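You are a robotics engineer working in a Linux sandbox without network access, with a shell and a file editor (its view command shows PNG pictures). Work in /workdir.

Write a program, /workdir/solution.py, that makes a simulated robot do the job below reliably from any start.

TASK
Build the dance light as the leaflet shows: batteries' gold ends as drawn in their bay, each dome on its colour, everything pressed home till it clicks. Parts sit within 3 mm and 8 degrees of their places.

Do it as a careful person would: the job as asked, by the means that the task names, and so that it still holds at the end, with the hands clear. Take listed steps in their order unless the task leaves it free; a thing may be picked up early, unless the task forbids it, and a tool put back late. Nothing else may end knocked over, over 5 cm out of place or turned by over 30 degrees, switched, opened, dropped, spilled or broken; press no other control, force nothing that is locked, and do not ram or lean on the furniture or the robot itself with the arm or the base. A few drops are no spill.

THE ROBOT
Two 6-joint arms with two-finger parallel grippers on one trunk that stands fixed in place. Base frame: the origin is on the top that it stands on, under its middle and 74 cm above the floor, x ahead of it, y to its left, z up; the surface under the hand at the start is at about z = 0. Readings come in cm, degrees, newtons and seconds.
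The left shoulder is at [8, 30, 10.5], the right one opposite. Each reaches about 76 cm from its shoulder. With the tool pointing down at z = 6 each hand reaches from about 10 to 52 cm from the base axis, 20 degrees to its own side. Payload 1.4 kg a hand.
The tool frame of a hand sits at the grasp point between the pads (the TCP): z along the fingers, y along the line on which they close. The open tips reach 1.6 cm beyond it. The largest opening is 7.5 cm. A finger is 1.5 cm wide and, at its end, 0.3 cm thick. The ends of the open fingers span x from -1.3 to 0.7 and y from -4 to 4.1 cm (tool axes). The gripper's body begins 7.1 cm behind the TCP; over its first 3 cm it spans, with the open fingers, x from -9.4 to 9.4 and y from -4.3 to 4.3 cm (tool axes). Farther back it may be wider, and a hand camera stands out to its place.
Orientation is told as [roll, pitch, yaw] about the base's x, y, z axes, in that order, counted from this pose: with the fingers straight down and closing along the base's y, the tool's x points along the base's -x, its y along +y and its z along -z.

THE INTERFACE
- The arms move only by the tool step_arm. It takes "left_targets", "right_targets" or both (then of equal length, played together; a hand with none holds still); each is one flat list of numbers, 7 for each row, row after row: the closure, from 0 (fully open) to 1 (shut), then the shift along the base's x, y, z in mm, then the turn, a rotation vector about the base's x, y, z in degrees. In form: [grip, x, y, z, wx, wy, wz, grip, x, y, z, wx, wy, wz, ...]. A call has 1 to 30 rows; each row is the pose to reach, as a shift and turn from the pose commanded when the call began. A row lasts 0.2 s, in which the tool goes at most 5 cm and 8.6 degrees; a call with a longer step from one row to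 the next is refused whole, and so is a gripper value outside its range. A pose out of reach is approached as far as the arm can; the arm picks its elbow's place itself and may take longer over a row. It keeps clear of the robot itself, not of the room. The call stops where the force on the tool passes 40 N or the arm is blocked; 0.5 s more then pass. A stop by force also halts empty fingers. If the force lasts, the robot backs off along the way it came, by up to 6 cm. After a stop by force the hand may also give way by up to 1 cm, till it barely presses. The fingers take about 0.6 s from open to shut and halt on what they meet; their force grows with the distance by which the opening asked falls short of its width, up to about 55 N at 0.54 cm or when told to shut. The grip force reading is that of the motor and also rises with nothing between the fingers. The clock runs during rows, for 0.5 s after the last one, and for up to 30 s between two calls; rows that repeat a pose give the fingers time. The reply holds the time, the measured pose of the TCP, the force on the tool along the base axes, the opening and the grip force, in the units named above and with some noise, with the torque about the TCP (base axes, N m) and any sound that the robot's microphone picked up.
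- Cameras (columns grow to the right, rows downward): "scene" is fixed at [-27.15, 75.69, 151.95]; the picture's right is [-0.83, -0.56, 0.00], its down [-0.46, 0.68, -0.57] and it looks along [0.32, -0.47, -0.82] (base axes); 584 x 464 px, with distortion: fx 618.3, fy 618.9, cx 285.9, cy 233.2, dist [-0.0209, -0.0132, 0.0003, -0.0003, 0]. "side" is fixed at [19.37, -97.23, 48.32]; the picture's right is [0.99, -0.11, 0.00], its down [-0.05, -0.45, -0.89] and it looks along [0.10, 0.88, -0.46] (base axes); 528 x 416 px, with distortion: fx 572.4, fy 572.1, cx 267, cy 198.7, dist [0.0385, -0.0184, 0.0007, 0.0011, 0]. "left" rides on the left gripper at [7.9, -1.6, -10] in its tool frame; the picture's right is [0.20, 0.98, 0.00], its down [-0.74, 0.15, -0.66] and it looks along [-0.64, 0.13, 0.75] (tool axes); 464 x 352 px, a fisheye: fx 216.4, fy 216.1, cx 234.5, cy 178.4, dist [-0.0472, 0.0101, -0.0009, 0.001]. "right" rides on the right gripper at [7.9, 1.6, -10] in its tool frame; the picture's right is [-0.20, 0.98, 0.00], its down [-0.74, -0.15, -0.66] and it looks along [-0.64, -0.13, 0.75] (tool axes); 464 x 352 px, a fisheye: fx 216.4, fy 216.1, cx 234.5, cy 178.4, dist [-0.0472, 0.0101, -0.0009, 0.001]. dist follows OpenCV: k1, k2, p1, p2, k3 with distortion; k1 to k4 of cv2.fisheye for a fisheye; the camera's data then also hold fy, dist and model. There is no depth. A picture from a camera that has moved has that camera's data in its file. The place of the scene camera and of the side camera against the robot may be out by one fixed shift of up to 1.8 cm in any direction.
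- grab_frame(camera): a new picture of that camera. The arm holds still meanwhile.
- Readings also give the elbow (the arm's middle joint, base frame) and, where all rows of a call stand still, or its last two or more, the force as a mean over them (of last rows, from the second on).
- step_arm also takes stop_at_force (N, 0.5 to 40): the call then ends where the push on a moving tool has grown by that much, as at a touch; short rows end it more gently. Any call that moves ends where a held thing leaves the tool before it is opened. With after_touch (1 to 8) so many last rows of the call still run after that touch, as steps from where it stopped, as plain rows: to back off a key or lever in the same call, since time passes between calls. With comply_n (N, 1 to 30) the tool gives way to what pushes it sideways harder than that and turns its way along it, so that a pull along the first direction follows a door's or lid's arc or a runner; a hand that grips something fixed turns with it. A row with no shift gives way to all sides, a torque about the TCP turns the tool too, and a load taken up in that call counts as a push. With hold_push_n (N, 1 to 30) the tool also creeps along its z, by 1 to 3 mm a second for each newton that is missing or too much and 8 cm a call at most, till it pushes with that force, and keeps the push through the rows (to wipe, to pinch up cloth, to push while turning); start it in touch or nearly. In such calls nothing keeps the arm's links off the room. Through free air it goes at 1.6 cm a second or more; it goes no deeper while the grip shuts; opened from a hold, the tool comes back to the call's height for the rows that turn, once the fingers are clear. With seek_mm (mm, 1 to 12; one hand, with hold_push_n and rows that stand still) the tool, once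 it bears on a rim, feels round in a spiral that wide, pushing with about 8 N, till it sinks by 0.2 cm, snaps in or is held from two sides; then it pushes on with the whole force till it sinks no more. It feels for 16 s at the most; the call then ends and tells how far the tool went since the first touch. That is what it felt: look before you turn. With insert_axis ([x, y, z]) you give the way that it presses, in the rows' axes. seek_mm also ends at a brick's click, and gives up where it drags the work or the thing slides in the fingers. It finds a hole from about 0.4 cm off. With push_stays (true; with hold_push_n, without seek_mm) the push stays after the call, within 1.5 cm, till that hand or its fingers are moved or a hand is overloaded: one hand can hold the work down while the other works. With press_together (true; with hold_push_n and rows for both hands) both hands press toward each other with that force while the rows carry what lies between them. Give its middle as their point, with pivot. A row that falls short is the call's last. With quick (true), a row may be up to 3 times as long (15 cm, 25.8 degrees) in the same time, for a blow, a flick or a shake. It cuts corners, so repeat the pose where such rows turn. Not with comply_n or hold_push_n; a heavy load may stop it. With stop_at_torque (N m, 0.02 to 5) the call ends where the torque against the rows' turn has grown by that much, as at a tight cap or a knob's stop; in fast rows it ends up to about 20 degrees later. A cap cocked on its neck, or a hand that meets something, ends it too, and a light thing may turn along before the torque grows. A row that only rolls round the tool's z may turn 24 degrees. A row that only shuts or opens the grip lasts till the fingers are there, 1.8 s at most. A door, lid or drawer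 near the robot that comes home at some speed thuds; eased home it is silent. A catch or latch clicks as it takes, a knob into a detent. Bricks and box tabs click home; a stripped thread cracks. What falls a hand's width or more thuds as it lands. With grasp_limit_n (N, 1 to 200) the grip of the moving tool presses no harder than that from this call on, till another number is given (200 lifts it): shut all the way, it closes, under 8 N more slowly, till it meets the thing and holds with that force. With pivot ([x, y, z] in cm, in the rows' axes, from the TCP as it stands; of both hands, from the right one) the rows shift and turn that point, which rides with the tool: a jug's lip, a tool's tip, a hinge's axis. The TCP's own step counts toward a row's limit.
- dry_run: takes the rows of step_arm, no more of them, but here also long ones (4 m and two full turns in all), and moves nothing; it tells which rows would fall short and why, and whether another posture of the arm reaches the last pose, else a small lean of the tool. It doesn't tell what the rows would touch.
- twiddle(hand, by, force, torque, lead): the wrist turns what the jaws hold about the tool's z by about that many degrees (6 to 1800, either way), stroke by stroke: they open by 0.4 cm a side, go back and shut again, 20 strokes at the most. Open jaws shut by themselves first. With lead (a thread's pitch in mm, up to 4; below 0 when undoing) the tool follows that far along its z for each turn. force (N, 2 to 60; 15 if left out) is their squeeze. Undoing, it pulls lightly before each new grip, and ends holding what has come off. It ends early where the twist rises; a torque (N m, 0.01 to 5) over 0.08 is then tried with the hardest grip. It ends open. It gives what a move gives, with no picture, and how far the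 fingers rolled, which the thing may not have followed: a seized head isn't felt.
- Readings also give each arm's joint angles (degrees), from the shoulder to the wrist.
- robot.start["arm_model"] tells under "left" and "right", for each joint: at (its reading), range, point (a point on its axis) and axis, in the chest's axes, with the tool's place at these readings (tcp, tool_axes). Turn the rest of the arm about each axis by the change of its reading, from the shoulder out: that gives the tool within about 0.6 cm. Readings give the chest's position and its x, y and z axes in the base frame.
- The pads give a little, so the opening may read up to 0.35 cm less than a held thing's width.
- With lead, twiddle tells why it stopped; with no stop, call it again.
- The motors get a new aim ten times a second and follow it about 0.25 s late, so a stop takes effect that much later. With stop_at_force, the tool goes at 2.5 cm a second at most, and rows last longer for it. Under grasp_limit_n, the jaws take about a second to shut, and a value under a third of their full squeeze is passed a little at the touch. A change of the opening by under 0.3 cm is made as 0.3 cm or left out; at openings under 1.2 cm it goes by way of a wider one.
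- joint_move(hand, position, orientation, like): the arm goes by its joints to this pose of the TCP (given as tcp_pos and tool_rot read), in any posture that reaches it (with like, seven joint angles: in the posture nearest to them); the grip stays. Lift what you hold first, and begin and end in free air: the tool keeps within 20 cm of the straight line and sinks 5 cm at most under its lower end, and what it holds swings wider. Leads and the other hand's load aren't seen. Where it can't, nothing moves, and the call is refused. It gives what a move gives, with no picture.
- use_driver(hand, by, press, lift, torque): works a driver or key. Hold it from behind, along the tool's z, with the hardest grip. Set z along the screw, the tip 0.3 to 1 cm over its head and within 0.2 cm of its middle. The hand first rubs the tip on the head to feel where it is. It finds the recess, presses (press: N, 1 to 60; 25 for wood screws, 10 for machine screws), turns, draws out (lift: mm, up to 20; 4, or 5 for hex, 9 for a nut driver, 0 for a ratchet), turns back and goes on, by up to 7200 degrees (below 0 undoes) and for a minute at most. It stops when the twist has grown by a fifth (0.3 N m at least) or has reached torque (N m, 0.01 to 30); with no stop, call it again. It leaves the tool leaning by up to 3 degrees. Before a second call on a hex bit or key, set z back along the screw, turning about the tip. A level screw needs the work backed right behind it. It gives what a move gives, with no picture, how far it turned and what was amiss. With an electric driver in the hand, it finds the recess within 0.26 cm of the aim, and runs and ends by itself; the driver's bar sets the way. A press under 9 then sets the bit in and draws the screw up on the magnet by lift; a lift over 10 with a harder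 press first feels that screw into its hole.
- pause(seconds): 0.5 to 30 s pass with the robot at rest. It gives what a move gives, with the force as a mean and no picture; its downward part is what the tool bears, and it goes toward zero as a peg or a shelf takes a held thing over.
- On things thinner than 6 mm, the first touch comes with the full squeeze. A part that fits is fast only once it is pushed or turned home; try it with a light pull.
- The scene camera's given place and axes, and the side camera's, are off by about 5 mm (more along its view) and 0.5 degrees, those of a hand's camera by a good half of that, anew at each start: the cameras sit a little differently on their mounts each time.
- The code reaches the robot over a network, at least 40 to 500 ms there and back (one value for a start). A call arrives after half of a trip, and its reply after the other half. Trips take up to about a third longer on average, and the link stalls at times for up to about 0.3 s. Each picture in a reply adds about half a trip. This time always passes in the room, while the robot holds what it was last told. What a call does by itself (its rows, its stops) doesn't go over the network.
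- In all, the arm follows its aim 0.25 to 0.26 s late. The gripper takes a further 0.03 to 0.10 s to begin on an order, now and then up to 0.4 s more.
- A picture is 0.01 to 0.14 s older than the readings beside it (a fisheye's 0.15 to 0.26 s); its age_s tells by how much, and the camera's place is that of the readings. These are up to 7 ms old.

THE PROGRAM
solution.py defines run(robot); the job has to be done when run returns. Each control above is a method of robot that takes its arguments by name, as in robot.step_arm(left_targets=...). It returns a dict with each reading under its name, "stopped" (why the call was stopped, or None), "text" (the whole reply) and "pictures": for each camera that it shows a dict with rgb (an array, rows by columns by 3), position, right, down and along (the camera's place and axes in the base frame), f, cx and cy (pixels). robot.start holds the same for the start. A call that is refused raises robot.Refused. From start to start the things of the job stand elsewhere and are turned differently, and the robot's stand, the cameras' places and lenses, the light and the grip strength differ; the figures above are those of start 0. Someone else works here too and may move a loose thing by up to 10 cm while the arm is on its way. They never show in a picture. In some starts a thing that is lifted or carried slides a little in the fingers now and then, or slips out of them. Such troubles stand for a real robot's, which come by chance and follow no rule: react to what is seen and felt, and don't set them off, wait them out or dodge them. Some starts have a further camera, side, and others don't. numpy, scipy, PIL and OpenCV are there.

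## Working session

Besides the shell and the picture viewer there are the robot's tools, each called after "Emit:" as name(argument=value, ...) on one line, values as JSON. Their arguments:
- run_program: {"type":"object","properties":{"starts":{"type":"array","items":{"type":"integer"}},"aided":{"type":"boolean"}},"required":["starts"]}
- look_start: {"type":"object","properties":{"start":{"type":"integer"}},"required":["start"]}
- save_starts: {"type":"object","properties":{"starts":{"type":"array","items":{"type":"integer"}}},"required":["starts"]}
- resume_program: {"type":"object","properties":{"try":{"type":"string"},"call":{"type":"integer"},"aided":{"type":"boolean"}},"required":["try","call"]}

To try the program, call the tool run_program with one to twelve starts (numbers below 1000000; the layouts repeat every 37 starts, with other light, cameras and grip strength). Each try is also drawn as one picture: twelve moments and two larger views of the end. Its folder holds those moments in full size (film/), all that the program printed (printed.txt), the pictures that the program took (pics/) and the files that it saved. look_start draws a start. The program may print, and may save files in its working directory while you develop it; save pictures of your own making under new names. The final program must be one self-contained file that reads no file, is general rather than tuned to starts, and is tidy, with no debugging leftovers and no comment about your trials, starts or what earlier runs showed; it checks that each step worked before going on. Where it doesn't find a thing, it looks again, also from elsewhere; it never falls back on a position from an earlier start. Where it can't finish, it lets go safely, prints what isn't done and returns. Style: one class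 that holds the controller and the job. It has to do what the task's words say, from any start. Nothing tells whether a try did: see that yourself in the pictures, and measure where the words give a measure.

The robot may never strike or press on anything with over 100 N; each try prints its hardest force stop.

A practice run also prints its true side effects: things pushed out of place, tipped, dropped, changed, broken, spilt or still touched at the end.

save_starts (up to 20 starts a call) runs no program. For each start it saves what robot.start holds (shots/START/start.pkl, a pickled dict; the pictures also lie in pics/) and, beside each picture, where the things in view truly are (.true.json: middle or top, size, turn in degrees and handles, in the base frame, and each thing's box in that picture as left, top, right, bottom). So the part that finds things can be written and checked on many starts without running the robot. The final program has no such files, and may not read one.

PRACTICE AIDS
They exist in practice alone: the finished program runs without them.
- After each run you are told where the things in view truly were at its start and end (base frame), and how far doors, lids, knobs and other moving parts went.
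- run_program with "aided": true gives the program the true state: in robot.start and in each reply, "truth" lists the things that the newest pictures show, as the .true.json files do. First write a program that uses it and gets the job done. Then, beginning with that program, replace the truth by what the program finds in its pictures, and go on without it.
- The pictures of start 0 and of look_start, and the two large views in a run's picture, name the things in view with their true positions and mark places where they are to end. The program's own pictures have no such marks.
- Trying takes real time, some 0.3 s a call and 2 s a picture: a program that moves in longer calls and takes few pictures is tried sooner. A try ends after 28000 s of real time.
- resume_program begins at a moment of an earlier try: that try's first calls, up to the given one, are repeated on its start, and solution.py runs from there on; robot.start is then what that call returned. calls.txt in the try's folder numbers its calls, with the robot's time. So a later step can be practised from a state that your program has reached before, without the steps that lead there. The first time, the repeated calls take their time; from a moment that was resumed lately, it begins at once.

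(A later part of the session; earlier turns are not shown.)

View /workdir/v/a.png

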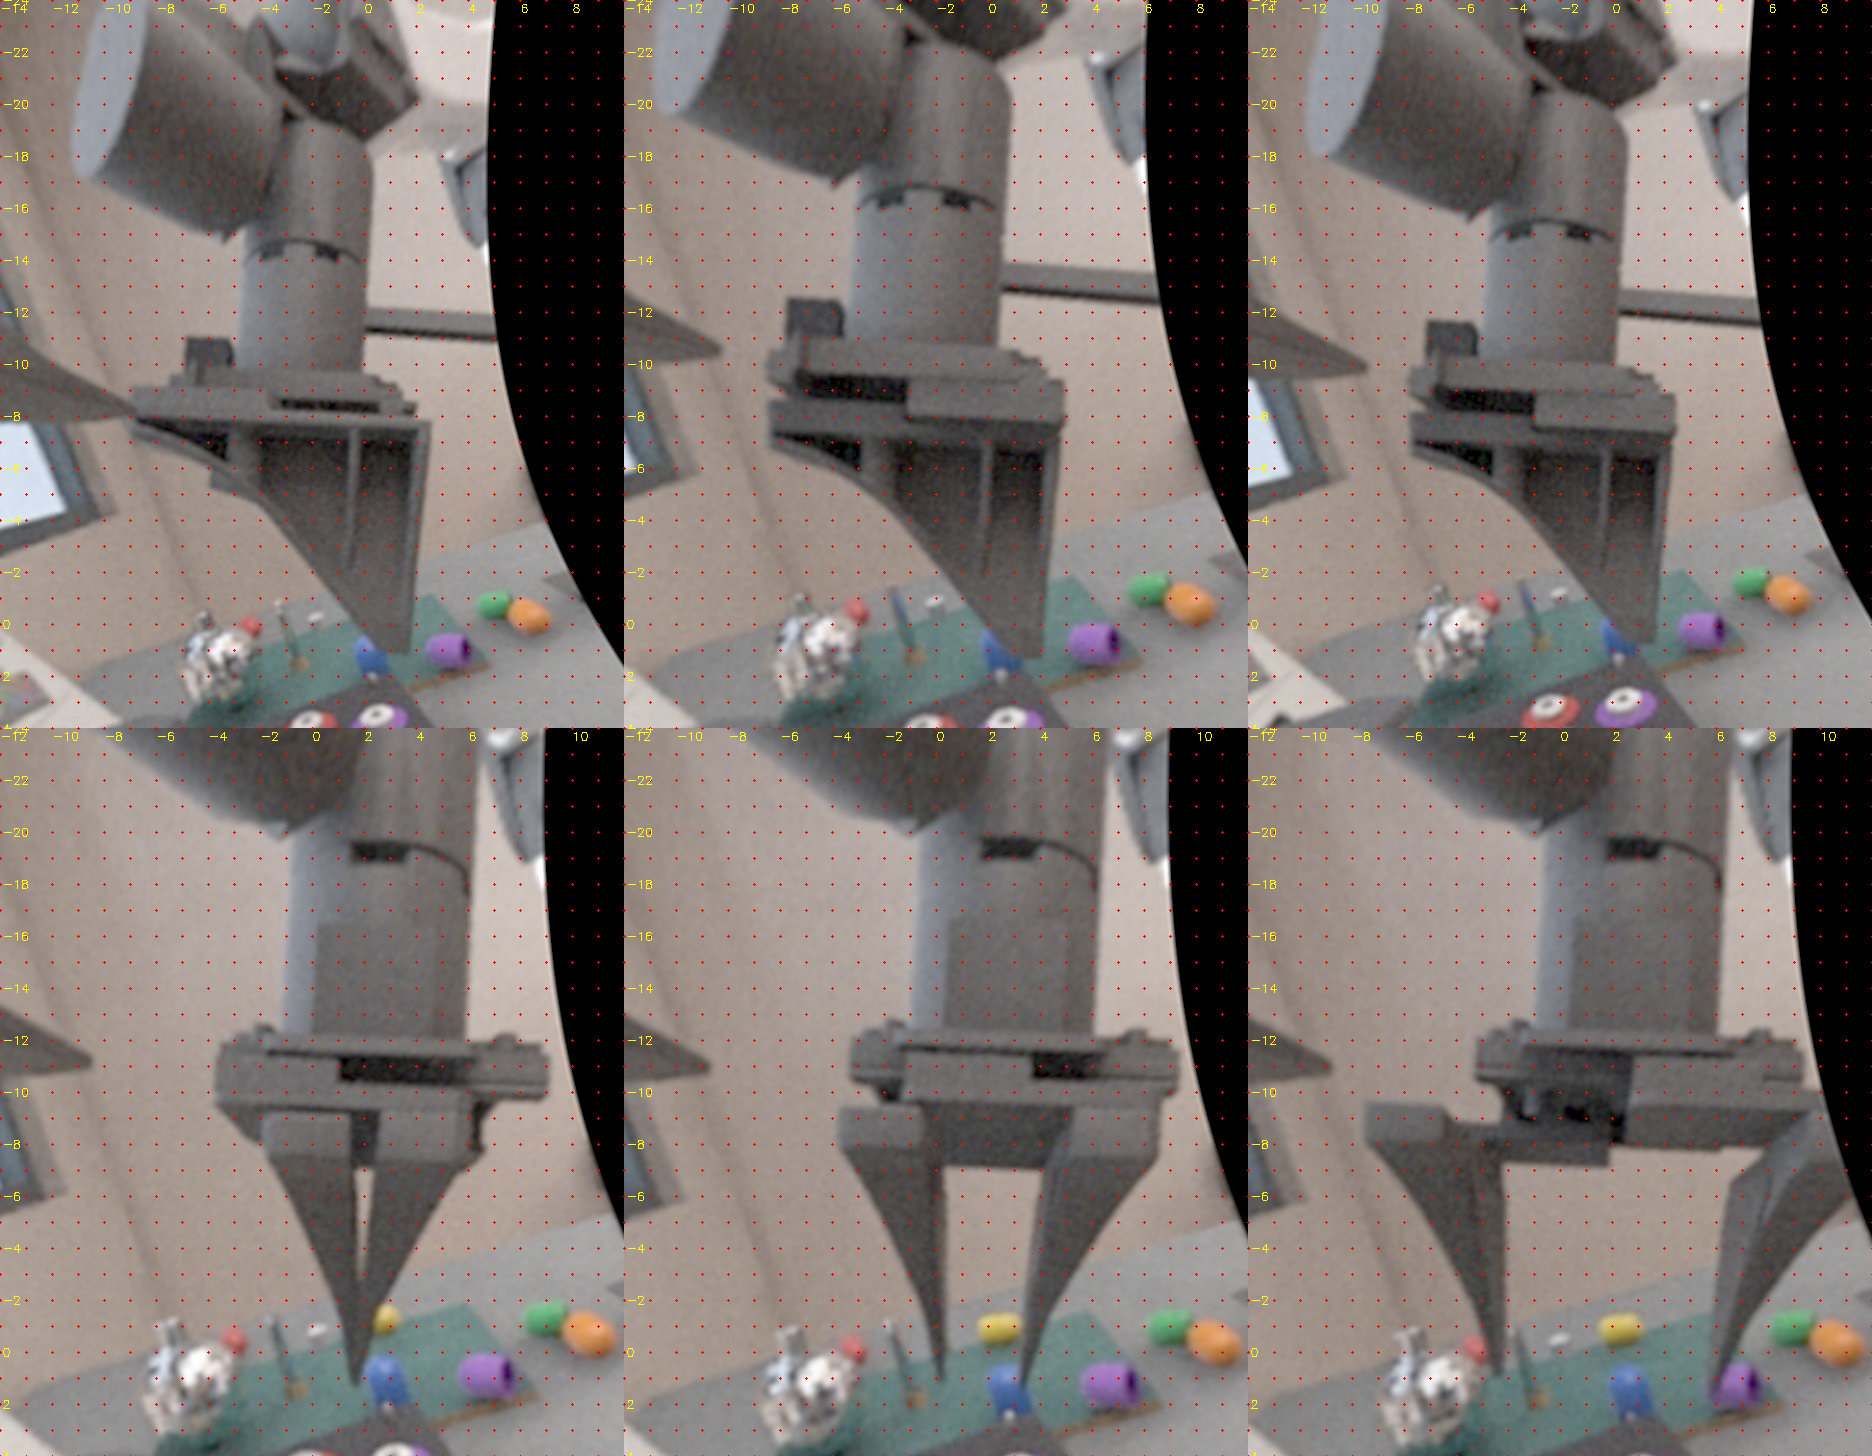

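```bash
cd /workdir && ls && cat build.py && cat src/a_geometry.py
```

```text
__pycache__
build.py
cal1.pkl
cal1.py
cal2.py
cal3.py
cal4.py
cal5.py
core.py
geo1.py
geo2.py
geo3.py
kin.py
kin2.py
pics
runs
shots
solution.py
src
start0
t1.py
t2.py
v
vis0.py
vz.py
xlib.py
import glob
open('/workdir/core.py','w').write('\n\n'.join(open(f).read().rstrip('\n')+'\n' for f in sorted(glob.glob('/workdir/src/*.py'))).replace('\n\n\n    # ----','\n\n    # ----'))
"""Builds the dance light: batteries, cover, bulbs, domes, knob, spindle and mirror ball.

Lengths are in cm, angles in degrees, poses are 4 x 4 matrices in the robot's base frame.
The pose of a part has its z along the part's axis, pointing up once the part is built in.
"""
from types import SimpleNamespace as Record

import cv2
import numpy as np
from scipy.ndimage import gaussian_filter1d
from scipy.optimize import least_squares
from scipy.spatial.transform import Rotation

# ---------------------------------------------------------------- poses

X, Y, Z = np.eye(3)


def turn(axis, degrees):
    """Poses turned about the x (0), y (1) or z (2) axis."""
    angle = np.radians(degrees)
    pose = np.zeros(np.shape(angle) + (4, 4))
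    i, j = (axis + 1) % 3, (axis + 2) % 3
    pose[..., axis, axis] = pose[..., 3, 3] = 1
    pose[..., i, i] = pose[..., j, j] = np.cos(angle)
    pose[..., j, i] = np.sin(angle)
    pose[..., i, j] = -np.sin(angle)
    return pose


def shift(*vector):
    """Poses shifted by an array of vectors, or by x, y and z."""
    vector = np.asarray(vector[0], float) if len(vector) == 1 else np.stack(np.broadcast_arrays(*vector), -1)
    pose = np.tile(np.eye(4), vector.shape[:-1] + (1, 1))
    pose[..., :3, 3] = vector
    return pose


def twist(six):
    """The pose given by a shift and a rotation vector."""
    pose = shift(six[:3])
    pose[:3, :3] = cv2.Rodrigues(np.radians(np.asarray(six[3:6], float)))[0]
    return pose


def untwist(pose):
    """Shift and rotation vector of poses."""
    return np.concatenate([pose[..., :3, 3], Rotation.from_matrix(pose[..., :3, :3]).as_rotvec(degrees=True)], -1)


def invert(pose):
    result = np.zeros_like(pose)
    result[..., :3, :3] = np.swapaxes(pose[..., :3, :3], -1, -2)
    result[..., :3, 3] = -np.einsum('...ji,...j->...i', pose[..., :3, :3], pose[..., :3, 3])
    result[..., 3, 3] = 1
    return result


def apply(pose, points):
    """Points (n x 3) carried by a pose, or by each of several poses."""
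    points = np.asarray(points, float)
    if pose.ndim == 2:
        return points @ pose[:3, :3].T + pose[:3, 3]
    return points @ np.swapaxes(pose[..., :3, :3], -1, -2) + pose[..., None, :3, 3]


def unit(vector):
    return vector / (np.linalg.norm(vector, axis=-1, keepdims=True) + 1e-12)


def norm(vector):
    return np.linalg.norm(vector, axis=-1)


def angle_between(a, b):
    return np.degrees(np.arccos(np.clip((unit(a) * unit(b)).sum(-1), -1, 1)))


def heading(vector):
    return np.degrees(np.arctan2(vector[..., 1], vector[..., 0]))


def wrap(degrees):
    return (degrees + 180) % 360 - 180


def frame(origin, z, near_x=None):
    """The pose at origin with the given z axis, its x axis as near to near_x as may be."""
    z = unit(np.asarray(z, float))
    if near_x is None:
        near_x = X if abs(z[2]) > 0.7 else Z
    y = unit(np.cross(z, near_x))
    pose = shift(origin)
    pose[:3, :3] = np.c_[np.cross(y, z), y, z]
    return pose


def between(start, end, shares):
    """Poses on the straight way from start to end."""
    shares = np.asarray(shares, float)[:, None]
    poses = shift(start[:3, 3] + shares * (end[:3, 3] - start[:3, 3]))
    spin = Rotation.from_matrix(end[:3, :3] @ start[:3, :3].T).as_rotvec()
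    poses[:, :3, :3] = Rotation.from_rotvec(shares * spin).as_matrix() @ start[:3, :3]
    return poses


def combinations(*values):
    return [grid.ravel() for grid in np.meshgrid(*values, indexing='ij')]


def circle(radius, height, count):
    angle = np.linspace(0, 2 * np.pi, count, endpoint=False)
    return np.c_[radius * np.cos(angle), radius * np.sin(angle), np.full(count, height)]


# ---------------------------------------------------------------- the arms

LIMITS = np.array([[-148, 173], [-88, 118], [2, 175], [-88, 88], [2, 178], [-118, 118]], float)
UPPER_ARM, FOREARM, WRIST, TCP = 26.4, (24.5, 6.0), 7.4, (4.4, 16.63)
FRICTION = np.array([0.22, 0.55, 0.6, 0.5, 0.42, 0.4])  # how far a joint trails its command
BACKLASH = np.array([0.15, 0.035, 0.0, 0.0, 0.06, 0.04])  # how far a link trails its motor
LINK_MASSES = (1.5, 1.0, 0.45, 0.35, 0.7)
PARKED = np.array([-15, -15, 70, 70, 90, 0], float)
DOWN = np.diag([-1.0, 1, -1, 1])


def links(side, q):
    """The frames of the six joints and of the tool; side is 1 for the left arm and -1 for the right."""
    q = np.asarray(q, float)
    frames = [shift(6, 30 * side, 10.5) @ turn(2, -side * q[..., 0])]
    for step in (shift(2, 0, 0) @ turn(1, q[..., 1]),
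                 shift(0, 0, UPPER_ARM) @ turn(1, q[..., 2] - 90),
                 shift(FOREARM[0], 0, FOREARM[1]) @ turn(1, q[..., 3]),
                 shift(WRIST, 0, 0) @ turn(2, side * (q[..., 4] - 90)),
                 turn(0, -side * q[..., 5]),
                 shift(TCP[1], 0, -TCP[0]) @ turn(1, 90)):
        frames.append(frames[-1] @ step)
    return frames


def joint_axes(side, frames):
    """Points on the joints' axes and their directions."""
    columns = ((2, -side), (1, 1), (1, 1), (1, 1), (2, side), (0, -side))
    return (np.stack([f[..., :3, 3] for f in frames[:6]], -2),
            np.stack([sign * f[..., :3, k] for f, (k, sign) in zip(frames, columns)], -2))


def solve_joints(side, tool):
    """Joint angles that bring the tool to the given poses; nan where the arm is too short."""
    wrist = (tool @ [-TCP[0], 0, -TCP[1], 1])[..., :3] - [6, 30 * side, 10.5]
    azimuth = heading(wrist)
    hand = turn(2, -azimuth) @ tool @ turn(1, -90)
    pitch = np.arctan2(-hand[..., 2, 0], hand[..., 0, 0])
    out = np.hypot(wrist[..., 0], wrist[..., 1]) - 2 - WRIST * np.cos(pitch)
    up = wrist[..., 2] + WRIST * np.sin(pitch)
    a, b, d = UPPER_ARM, np.hypot(*FOREARM), np.hypot(out, up)
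    with np.errstate(invalid='ignore'):
        shoulder = np.degrees(np.arctan2(out, up) - np.arccos((a * a + d * d - b * b) / (2 * a * d)))
        elbow = 180 + np.degrees(np.arctan2(FOREARM[1], FOREARM[0]) - np.arccos((a * a + b * b - d * d) / (2 * a * b)))
    return np.stack([-side * azimuth, shoulder, elbow, wrap(np.degrees(pitch) - shoulder - elbow + 90),
                     90 + side * np.degrees(np.arcsin(np.clip(hand[..., 1, 0], -1, 1))),
                     -side * np.degrees(np.arctan2(-hand[..., 1, 2], hand[..., 1, 1]))], -1)


def droop(side, q):
    """How far the arm's own weight turns each link beyond its motor."""
    frames = links(side, q)
    points, axes = joint_axes(side, frames)
    centres = [(points[..., k, :] + points[..., k + 1, :]) / 2 for k in (1, 2, 3)]
    centres += [points[..., 4, :], (frames[6] @ [-TCP[0], 0, -10, 1])[..., :3]]
    torque = np.zeros(np.shape(q))
    for k, (centre, mass) in enumerate(zip(centres, LINK_MASSES)):
        moment = (np.cross((centre[..., None, :] - points) / 100, -9.81 * mass * Z) * axes).sum(-1)
        torque[..., :k + 2] += moment[..., :k + 2]
    return 0.07 * torque + np.array([0, 0, 0, 0.12, 0.15, 0]) * np.tanh(torque / 0.1)


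def joint_margin(q):
    """How far postures are from the joints' ends and from the stretched elbow; -99 if out of reach."""
    low, high = LIMITS.T + [[0, 0, 18, 0, 12, 0], [0, 0, -3, 0, -12, 0]]
    return np.nan_to_num(np.minimum(q - low, high - q).min(-1), nan=-99)


# ---------------------------------------------------------------- cameras

def project(view, points):
    """Pixels of points given in the base frame."""
    local = (np.asarray(points) - view.pose[:3, 3]) @ view.pose[:3, :3]
    radius = np.hypot(local[..., 0], local[..., 1]) + 1e-12
    angle = np.arctan2(radius, local[..., 2])
    scale = angle * np.polyval(view.lens, angle * angle) / radius
    return local[..., :2] * scale[..., None] * view.focal + view.centre


def rays(view, pixels):
    """Unit rays of pixels, in the base frame."""
    plane = (np.asarray(pixels, float) - view.centre) / view.focal
    radius = norm(plane) + 1e-12
    angle = radius
    for _ in range(6):
        angle = radius / np.polyval(view.lens, angle * angle)
    local = np.concatenate([plane * (np.sin(angle) / radius)[..., None], np.cos(angle)[..., None]], -1)
    return local @ view.pose[:3, :3].T


def on_level(view, pixels, height):
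    """Where the pixels' rays meet a level plane."""
    ray = rays(view, pixels)
    return view.pose[:3, 3] + ray * ((height - view.pose[2, 3]) / np.minimum(ray[..., 2], -1e-3))[..., None]


def sample(image, pixels):
    """The image's values at pixels that need not be whole."""
    pixels = np.asarray(pixels, np.float32)
    grid = pixels.reshape(-1, pixels.shape[-2] if pixels.ndim > 2 else 1, 2)
    values = cv2.remap(image, grid, None, cv2.INTER_LINEAR, borderMode=cv2.BORDER_CONSTANT)
    return values.reshape(pixels.shape[:-1] + image.shape[2:])


def moved(view, pose):
    """The same picture with its camera put at another pose."""
    return Record(**{**vars(view), 'pose': pose})
```

```bash
cd /workdir && cat vis0.py && cat xlib.py && cat vz.py && cat solution.py
```

```text
import numpy as np, cv2
from scipy.spatial.transform import Rotation as Rot
from kin2 import *
def camT(c): 
    R=np.array([c['right'],c['down'],c['along']]).T; u,_,v=np.linalg.svd(R)
    return np.array(c['position'],float),u@v
def proj(c,X):
    d=c['dist']
    if c['model']=='fisheye':
        r=np.hypot(X[...,0],X[...,1])+1e-12; t=np.arctan2(r,X[...,2]); t2=t*t
        k=t*(1+t2*(d[0]+t2*(d[1]+t2*(d[2]+t2*d[3]))))/r
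        x,y=X[...,0]*k,X[...,1]*k
    else:
        x,y=X[...,0]/X[...,2],X[...,1]/X[...,2]; r2=x*x+y*y; k=1+r2*(d[0]+r2*(d[1]+r2*d[4]))
        x,y=x*k+2*d[2]*x*y+d[3]*(r2+2*x*x),y*k+d[2]*(r2+2*y*y)+2*d[3]*x*y
    return np.stack([c['f']*x+c['cx'],c['fy']*y+c['cy']],-1)
def rays(c,uv):
    uv=np.asarray(uv,float); x=(uv[...,0]-c['cx'])/c['f']; y=(uv[...,1]-c['cy'])/c['fy']; d=c['dist']
    r=np.hypot(x,y)+1e-12; t=r.copy()
    if c['model']=='fisheye':
        for i in range(8): t2=t*t; t=r/(1+t2*(d[0]+t2*(d[1]+t2*(d[2]+t2*d[3]))))
    else:
        for i in range(8): t2=t*t; t=r/(1+t2*(d[0]+t2*(d[1]+t2*d[4])))
        t=np.arctan(t)
    return np.stack([np.sin(t)*x/r,np.sin(t)*y/r,np.cos(t)],-1)
def samp(im,uv):
    sh=uv.shape[:-1]; m=uv.reshape(-1,uv.shape[-2] if uv.ndim>2 else 1,2).astype(np.float32)
    o=cv2.remap(im,m,None,cv2.INTER_LINEAR,borderMode=cv2.BORDER_REPLICATE)
    return o.reshape(sh+im.shape[2:])
HUE={'red':(345,8),'orange':(12,32),'yellow':(38,62),'green':(105,152),'blue':(205,240),'purple':(262,300)}
def blobs(rgb):
    hsv=cv2.cvtColor(cv2.GaussianBlur(rgb,(0,0),.8).astype(np.float32)/255,cv2.COLOR_RGB2HSV); out={}
    for n,(a,b) in HUE.items():
        m=(((hsv[...,0]-a)%360)<((b-a)%360))&(hsv[...,1]>(.62 if n=='orange' else .5))&(hsv[...,2]>.2)
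        cs,_=cv2.findContours(m.astype(np.uint8),cv2.RETR_EXTERNAL,cv2.CHAIN_APPROX_NONE); out[n]=[]
        for c in cs:
            hl=cv2.convexHull(c); M=cv2.moments(hl)
            if M['m00']>40: out[n].append((M['m10']/M['m00'],M['m01']/M['m00'],M['m00']))
    return out
def move(T,x,c):
    r=Rot.from_rotvec(x[3:6],degrees=True).as_matrix(); return r@(T[0]-c)+c+x[:3],r@T[1]
def discs(RH,CX): return np.array([[CX+RH*np.cos(a),RH*np.sin(a),5.2] for a in np.radians(np.arange(6)*60)])
def fitbase(c,T,D,RD,verbose=False):
    """T: camera pose in the kit frame"""
    from scipy.optimize import least_squares
    B=blobs(c['rgb']); uv=proj(c,(D-T[0])@T[1]); ob=[]
    for i,n in enumerate(HUE):
        dist=np.linalg.norm(D[i]-T[0])
        L=[b for b in B[n] if np.hypot(b[0]-uv[i,0],b[1]-uv[i,1])<40 and b[2]>.15*np.pi*(RD*216/dist)**2 and b[1]>12]
        if L: ob.append((i,max(L,key=lambda b:b[2])[:2]))
    if len(ob)<4: return None
    I=[o[0] for o in ob]; U=np.array([o[1] for o in ob]); C=D.mean(0)
    def f(x):
        p,R=move(T,x,C); return np.r_[(proj(c,(D[I]-p)@R)-U).ravel()/1.5,x[:3]/1.,x[3:]/3]
    T=move(T,least_squares(f,np.zeros(6),loss='soft_l1').x,C)
    im=c['rgb'].astype(np.float32); ch=im.max(2)-im.min(2)
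    a=np.linspace(0,2*np.pi,48,endpoint=False); n3=np.c_[np.cos(a),np.sin(a),0*a]
    X=(D[:,None]+RD*n3).reshape(-1,3); Tn=np.tile(np.c_[-np.sin(a),np.cos(a),0*a],(6,1)); N3=np.tile(n3,(6,1))
    b=np.zeros(2)
    for L in (5,3,2.5):
        u=proj(c,(X-T[0])@T[1]); t=proj(c,(X+.01*Tn-T[0])@T[1])-u; n=np.c_[t[:,1],-t[:,0]]; n/=np.linalg.norm(n,axis=1)[:,None]
        o=proj(c,(X+.01*N3-T[0])@T[1])-u; n*=np.sign((n*o).sum(1))[:,None]; wd=(n*o).sum(1)*100
        s=np.arange(-L-1,L+1.01,.25); P=samp(ch,u[:,None]+s[None,:,None]*n[:,None])
        from scipy.ndimage import gaussian_filter1d as gf
        G=-gf(P,3,axis=1,order=1,mode='nearest')*4; k=G[:,4:-4].argmax(1)+4; ar=np.arange(len(k))
        g0,g1,g2=G[ar,k-1],G[ar,k],G[ar,k+1]; d=s[k]+.25*np.clip((g0-g2)/(2*(g0-2*g1+g2)-1e-9),-1,1)
        v=(X-T[0]); elev=-v[:,2]/np.linalg.norm(v[:,:2],axis=1); far=(N3[:,:2]*v[:,:2]).sum(1)/np.linalg.norm(v[:,:2],axis=1)
        ok=(g1>8)&(u[:,1]>4)&(u[:,1]<347)&(np.hypot(u[:,0]-232,u[:,1]-176)<222)&(wd>4)&~((far>.6)&(elev<1.0))
        E=u+d[:,None]*n
        def f(x):
            p,R=move(T,x,C); return np.r_[(((proj(c,(X[ok]+x[7]*N3[ok]*0-p)@R)-E[ok])*n[ok]).sum(1)+x[6])/.15,x[:3]/1,x[3:6]/3,x[6],x[7]]
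        r=least_squares(f,np.r_[np.zeros(6),b],loss='soft_l1'); T=move(T,r.x,C); b=r.x[6:]
    return T,b[0],np.median(np.abs(r.fun[:-8]))*.15,ok.sum(),np.sqrt(np.diag(np.linalg.inv(r.jac.T@r.jac)))
def ortho(c,T,z,x0,x1,y0,y1,k):
    xs=np.arange(x0,x1,1/k); ys=np.arange(y1,y0,-1/k); X,Y=np.meshgrid(xs,ys)
    u=proj(c,(np.stack([X,Y,X*0+z],-1)-T[0])@T[1])
    ok=(u[...,1]>0)&(u[...,1]<351)&(np.hypot(u[...,0]-232,u[...,1]-176)<226)
    return cv2.remap(c['rgb'],u.astype(np.float32),None,cv2.INTER_CUBIC),ok
import numpy as np, pickle, time
from scipy.spatial.transform import Rotation as Rot
R0=np.diag([-1.,1,-1])
def rpy2R(r): return Rot.from_euler('xyz',r,degrees=True).as_matrix()@R0
def R2rpy(R): return Rot.from_matrix(R@R0).as_euler('xyz',degrees=True)
class X:
    def __init__(s,robot):
        s.r=robot; s.o=robot.start; s.g={'left':0,'right':0}; s.log=[]; s.t0=time.time()
    def pose(s,h): return np.array(s.o[h+'_tcp_pos']),rpy2R(s.o[h+'_tool_rot'])
    def call(s,name,tag='',**k):
        t=time.time()
        o=getattr(s.r,name)(**k)
        s.log.append((name,tag,k,o))
        if 'left_tcp_pos' in o: s.o=o
        s.dt=time.time()-t
        return o
    def rel(s,h,dp,dr=(0,0,0),v=3.,w=7.,hold=0,**k):
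        dp=np.array(dp,float);dr=np.array(dr,float)
        n=int(max(1,np.ceil(np.linalg.norm(dp)/v),np.ceil(np.linalg.norm(dr)/w)))
        rows=[]
        for i in list(range(1,n+1))+[n]*hold: rows+=[s.g[h],*(dp*10*i/n),*(dr*i/n)]
        return s.call('step_arm',**{h+'_targets':[float(x) for x in rows]},**k)
    def go(s,h,p,rpy,it=1,**k):
        R=rpy2R(rpy) if np.ndim(rpy)==1 else rpy
        for i in range(it):
            p0,R0_=s.pose(h)
            o=s.rel(h,np.array(p)-p0,Rot.from_matrix(R@R0_.T).as_rotvec(degrees=True),**k)
            s.show(h)
        return o
    def show(s,h,tag=''):
        o=s.o
        print(tag,f"t={o['time']} dt={s.dt:.1f}",h[0],o[h+'_tcp_pos'],o[h+'_tool_rot'],'F',o[h+'_ft_force'],'w',o[h+'_gripper_width'],o[h+'_grip_force'],'q',o[h+'_joint angles'],o['stopped'] or '',list(o.get('pictures',{})))
    def pic(s,c,tag=''):
        return s.call('grab_frame',tag,camera=c)
    def dump(s): pickle.dump(s.log,open('log.pkl','wb'))
import cv2, numpy as np, pickle, json, sys
def load(s): return pickle.load(open(f'/workdir/shots/{s}/start.pkl','rb'))
def save(name,rgb): cv2.imwrite(f'/workdir/v/{name}.png',cv2.cvtColor(np.ascontiguousarray(rgb),cv2.COLOR_RGB2BGR))
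def up(im,k): return cv2.resize(im,None,fx=k,fy=k,interpolation=cv2.INTER_CUBIC)
def grid(ims,n):
    h=max(i.shape[0] for i in ims); w=max(i.shape[1] for i in ims)
    rows=(len(ims)+n-1)//n
    G=np.zeros((rows*h,n*w,3),np.uint8)
    for k,i in enumerate(ims): G[(k//n)*h:(k//n)*h+i.shape[0],(k%n)*w:(k%n)*w+i.shape[1]]=i
    return G
def rd(p): return cv2.cvtColor(cv2.imread(p),cv2.COLOR_BGR2RGB)
def fl(im): return im[::-1,::-1].copy()
def lab(im,t):
    im=np.ascontiguousarray(im); cv2.putText(im,str(t),(4,18),0,0.6,(255,255,0),2); return im
def pics(run):
    L=pickle.load(open(f'/workdir/runs/{run}/log.pkl','rb')); out=[]; last=None
    for n,t,k,o in L:
        if 'left_tcp_pos' in o: last=o
        if n=='grab_frame': out.append((k['camera'],t,o['pictures'][k['camera']],last))
    return out
import sys, os
sys.path.insert(0,'/workdir')
from xlib import *
from kin2 import *
exec(open('/workdir/runs/004_start1/solution.py').read().split('def run')[0])
def camlook(h,c,P,roll_pref=0):
    best=None
    z=(P-c)/np.linalg.norm(P-c)
    for a in range(0,360,10):
        for t in (5,15,25):
            x=np.cross(z,[0.01,0.02,1]); x/=np.linalg.norm(x); R=np.c_[x,np.cross(z,x),z]@Rz(a)@Ry(t)
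            p=c-R@[7.9,-1.6*SIDE[h],-10]; q=ik(h,p,R)
            if margin(q)>4:
                sc=abs(q[5])+2*abs(t-15)
                if best is None or sc<best[0]: best=(sc,q)
    return None if best is None else best[1]
def run(robot):
    x=X(robot)
    park=np.array([-15,-15,70,70,90,0.])
    for h in ('left','right'): jgo(x,h,park)
    # right gripper is shown to the left camera in several turns and openings
    P=np.array([30,-6,20.])
    q=camlook('left',np.array([30,18,22.]),P); print(q); jgo(x,'left',q)
    for g,yaw,tilt in ((0,0,20),(1,0,20),(1,45,20),(1,90,20),(.65,90,20),(0,90,20),(0,135,20),(0.65,-45,20)):
        R=Rz(35)@Ry(-tilt)@Rz(yaw-35)@R0; p=P-R@[-2,0,-6]; q=ik('right',p,R); print(q,margin(q))
        if margin(q)<0: continue
        x.g['right']=g; jgo(x,'right',q); x.rel('right',[0,0,0],hold=3); x.pic('left','grip'); x.pic('right','own')
    x.pic('side')
    x.g['right']=0; jgo(x,'right',park); jgo(x,'left',park)
    for g in (0,.3,.5,.65,.8,1):
        x.g['left']=x.g['right']=g; x.rel('left',[0,0,0],hold=3); x.rel('right',[0,0,0],hold=3); x.pic('left','own'); x.pic('right','own'); x.show('left')
    x.g['left']=x.g['right']=0
    for p,r in (([40,-30,14],[0,-10,0]),([42,-31,11],[0,-20,0]),([40,-32,10],[0,-45,20]),([38,-30,9],[0,-50,20]),([44,-36,12],[0,-5,60]),([44,-42,5],[0,-5,0]),([37,-42,5],[0,-35,0])):
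        q=ik('right',np.array(p,float),rpy2R(r)); print(q,margin(q))
        if margin(q)>0: jgo(x,'right',q); x.pic('right','parts')
    x.dump()
```

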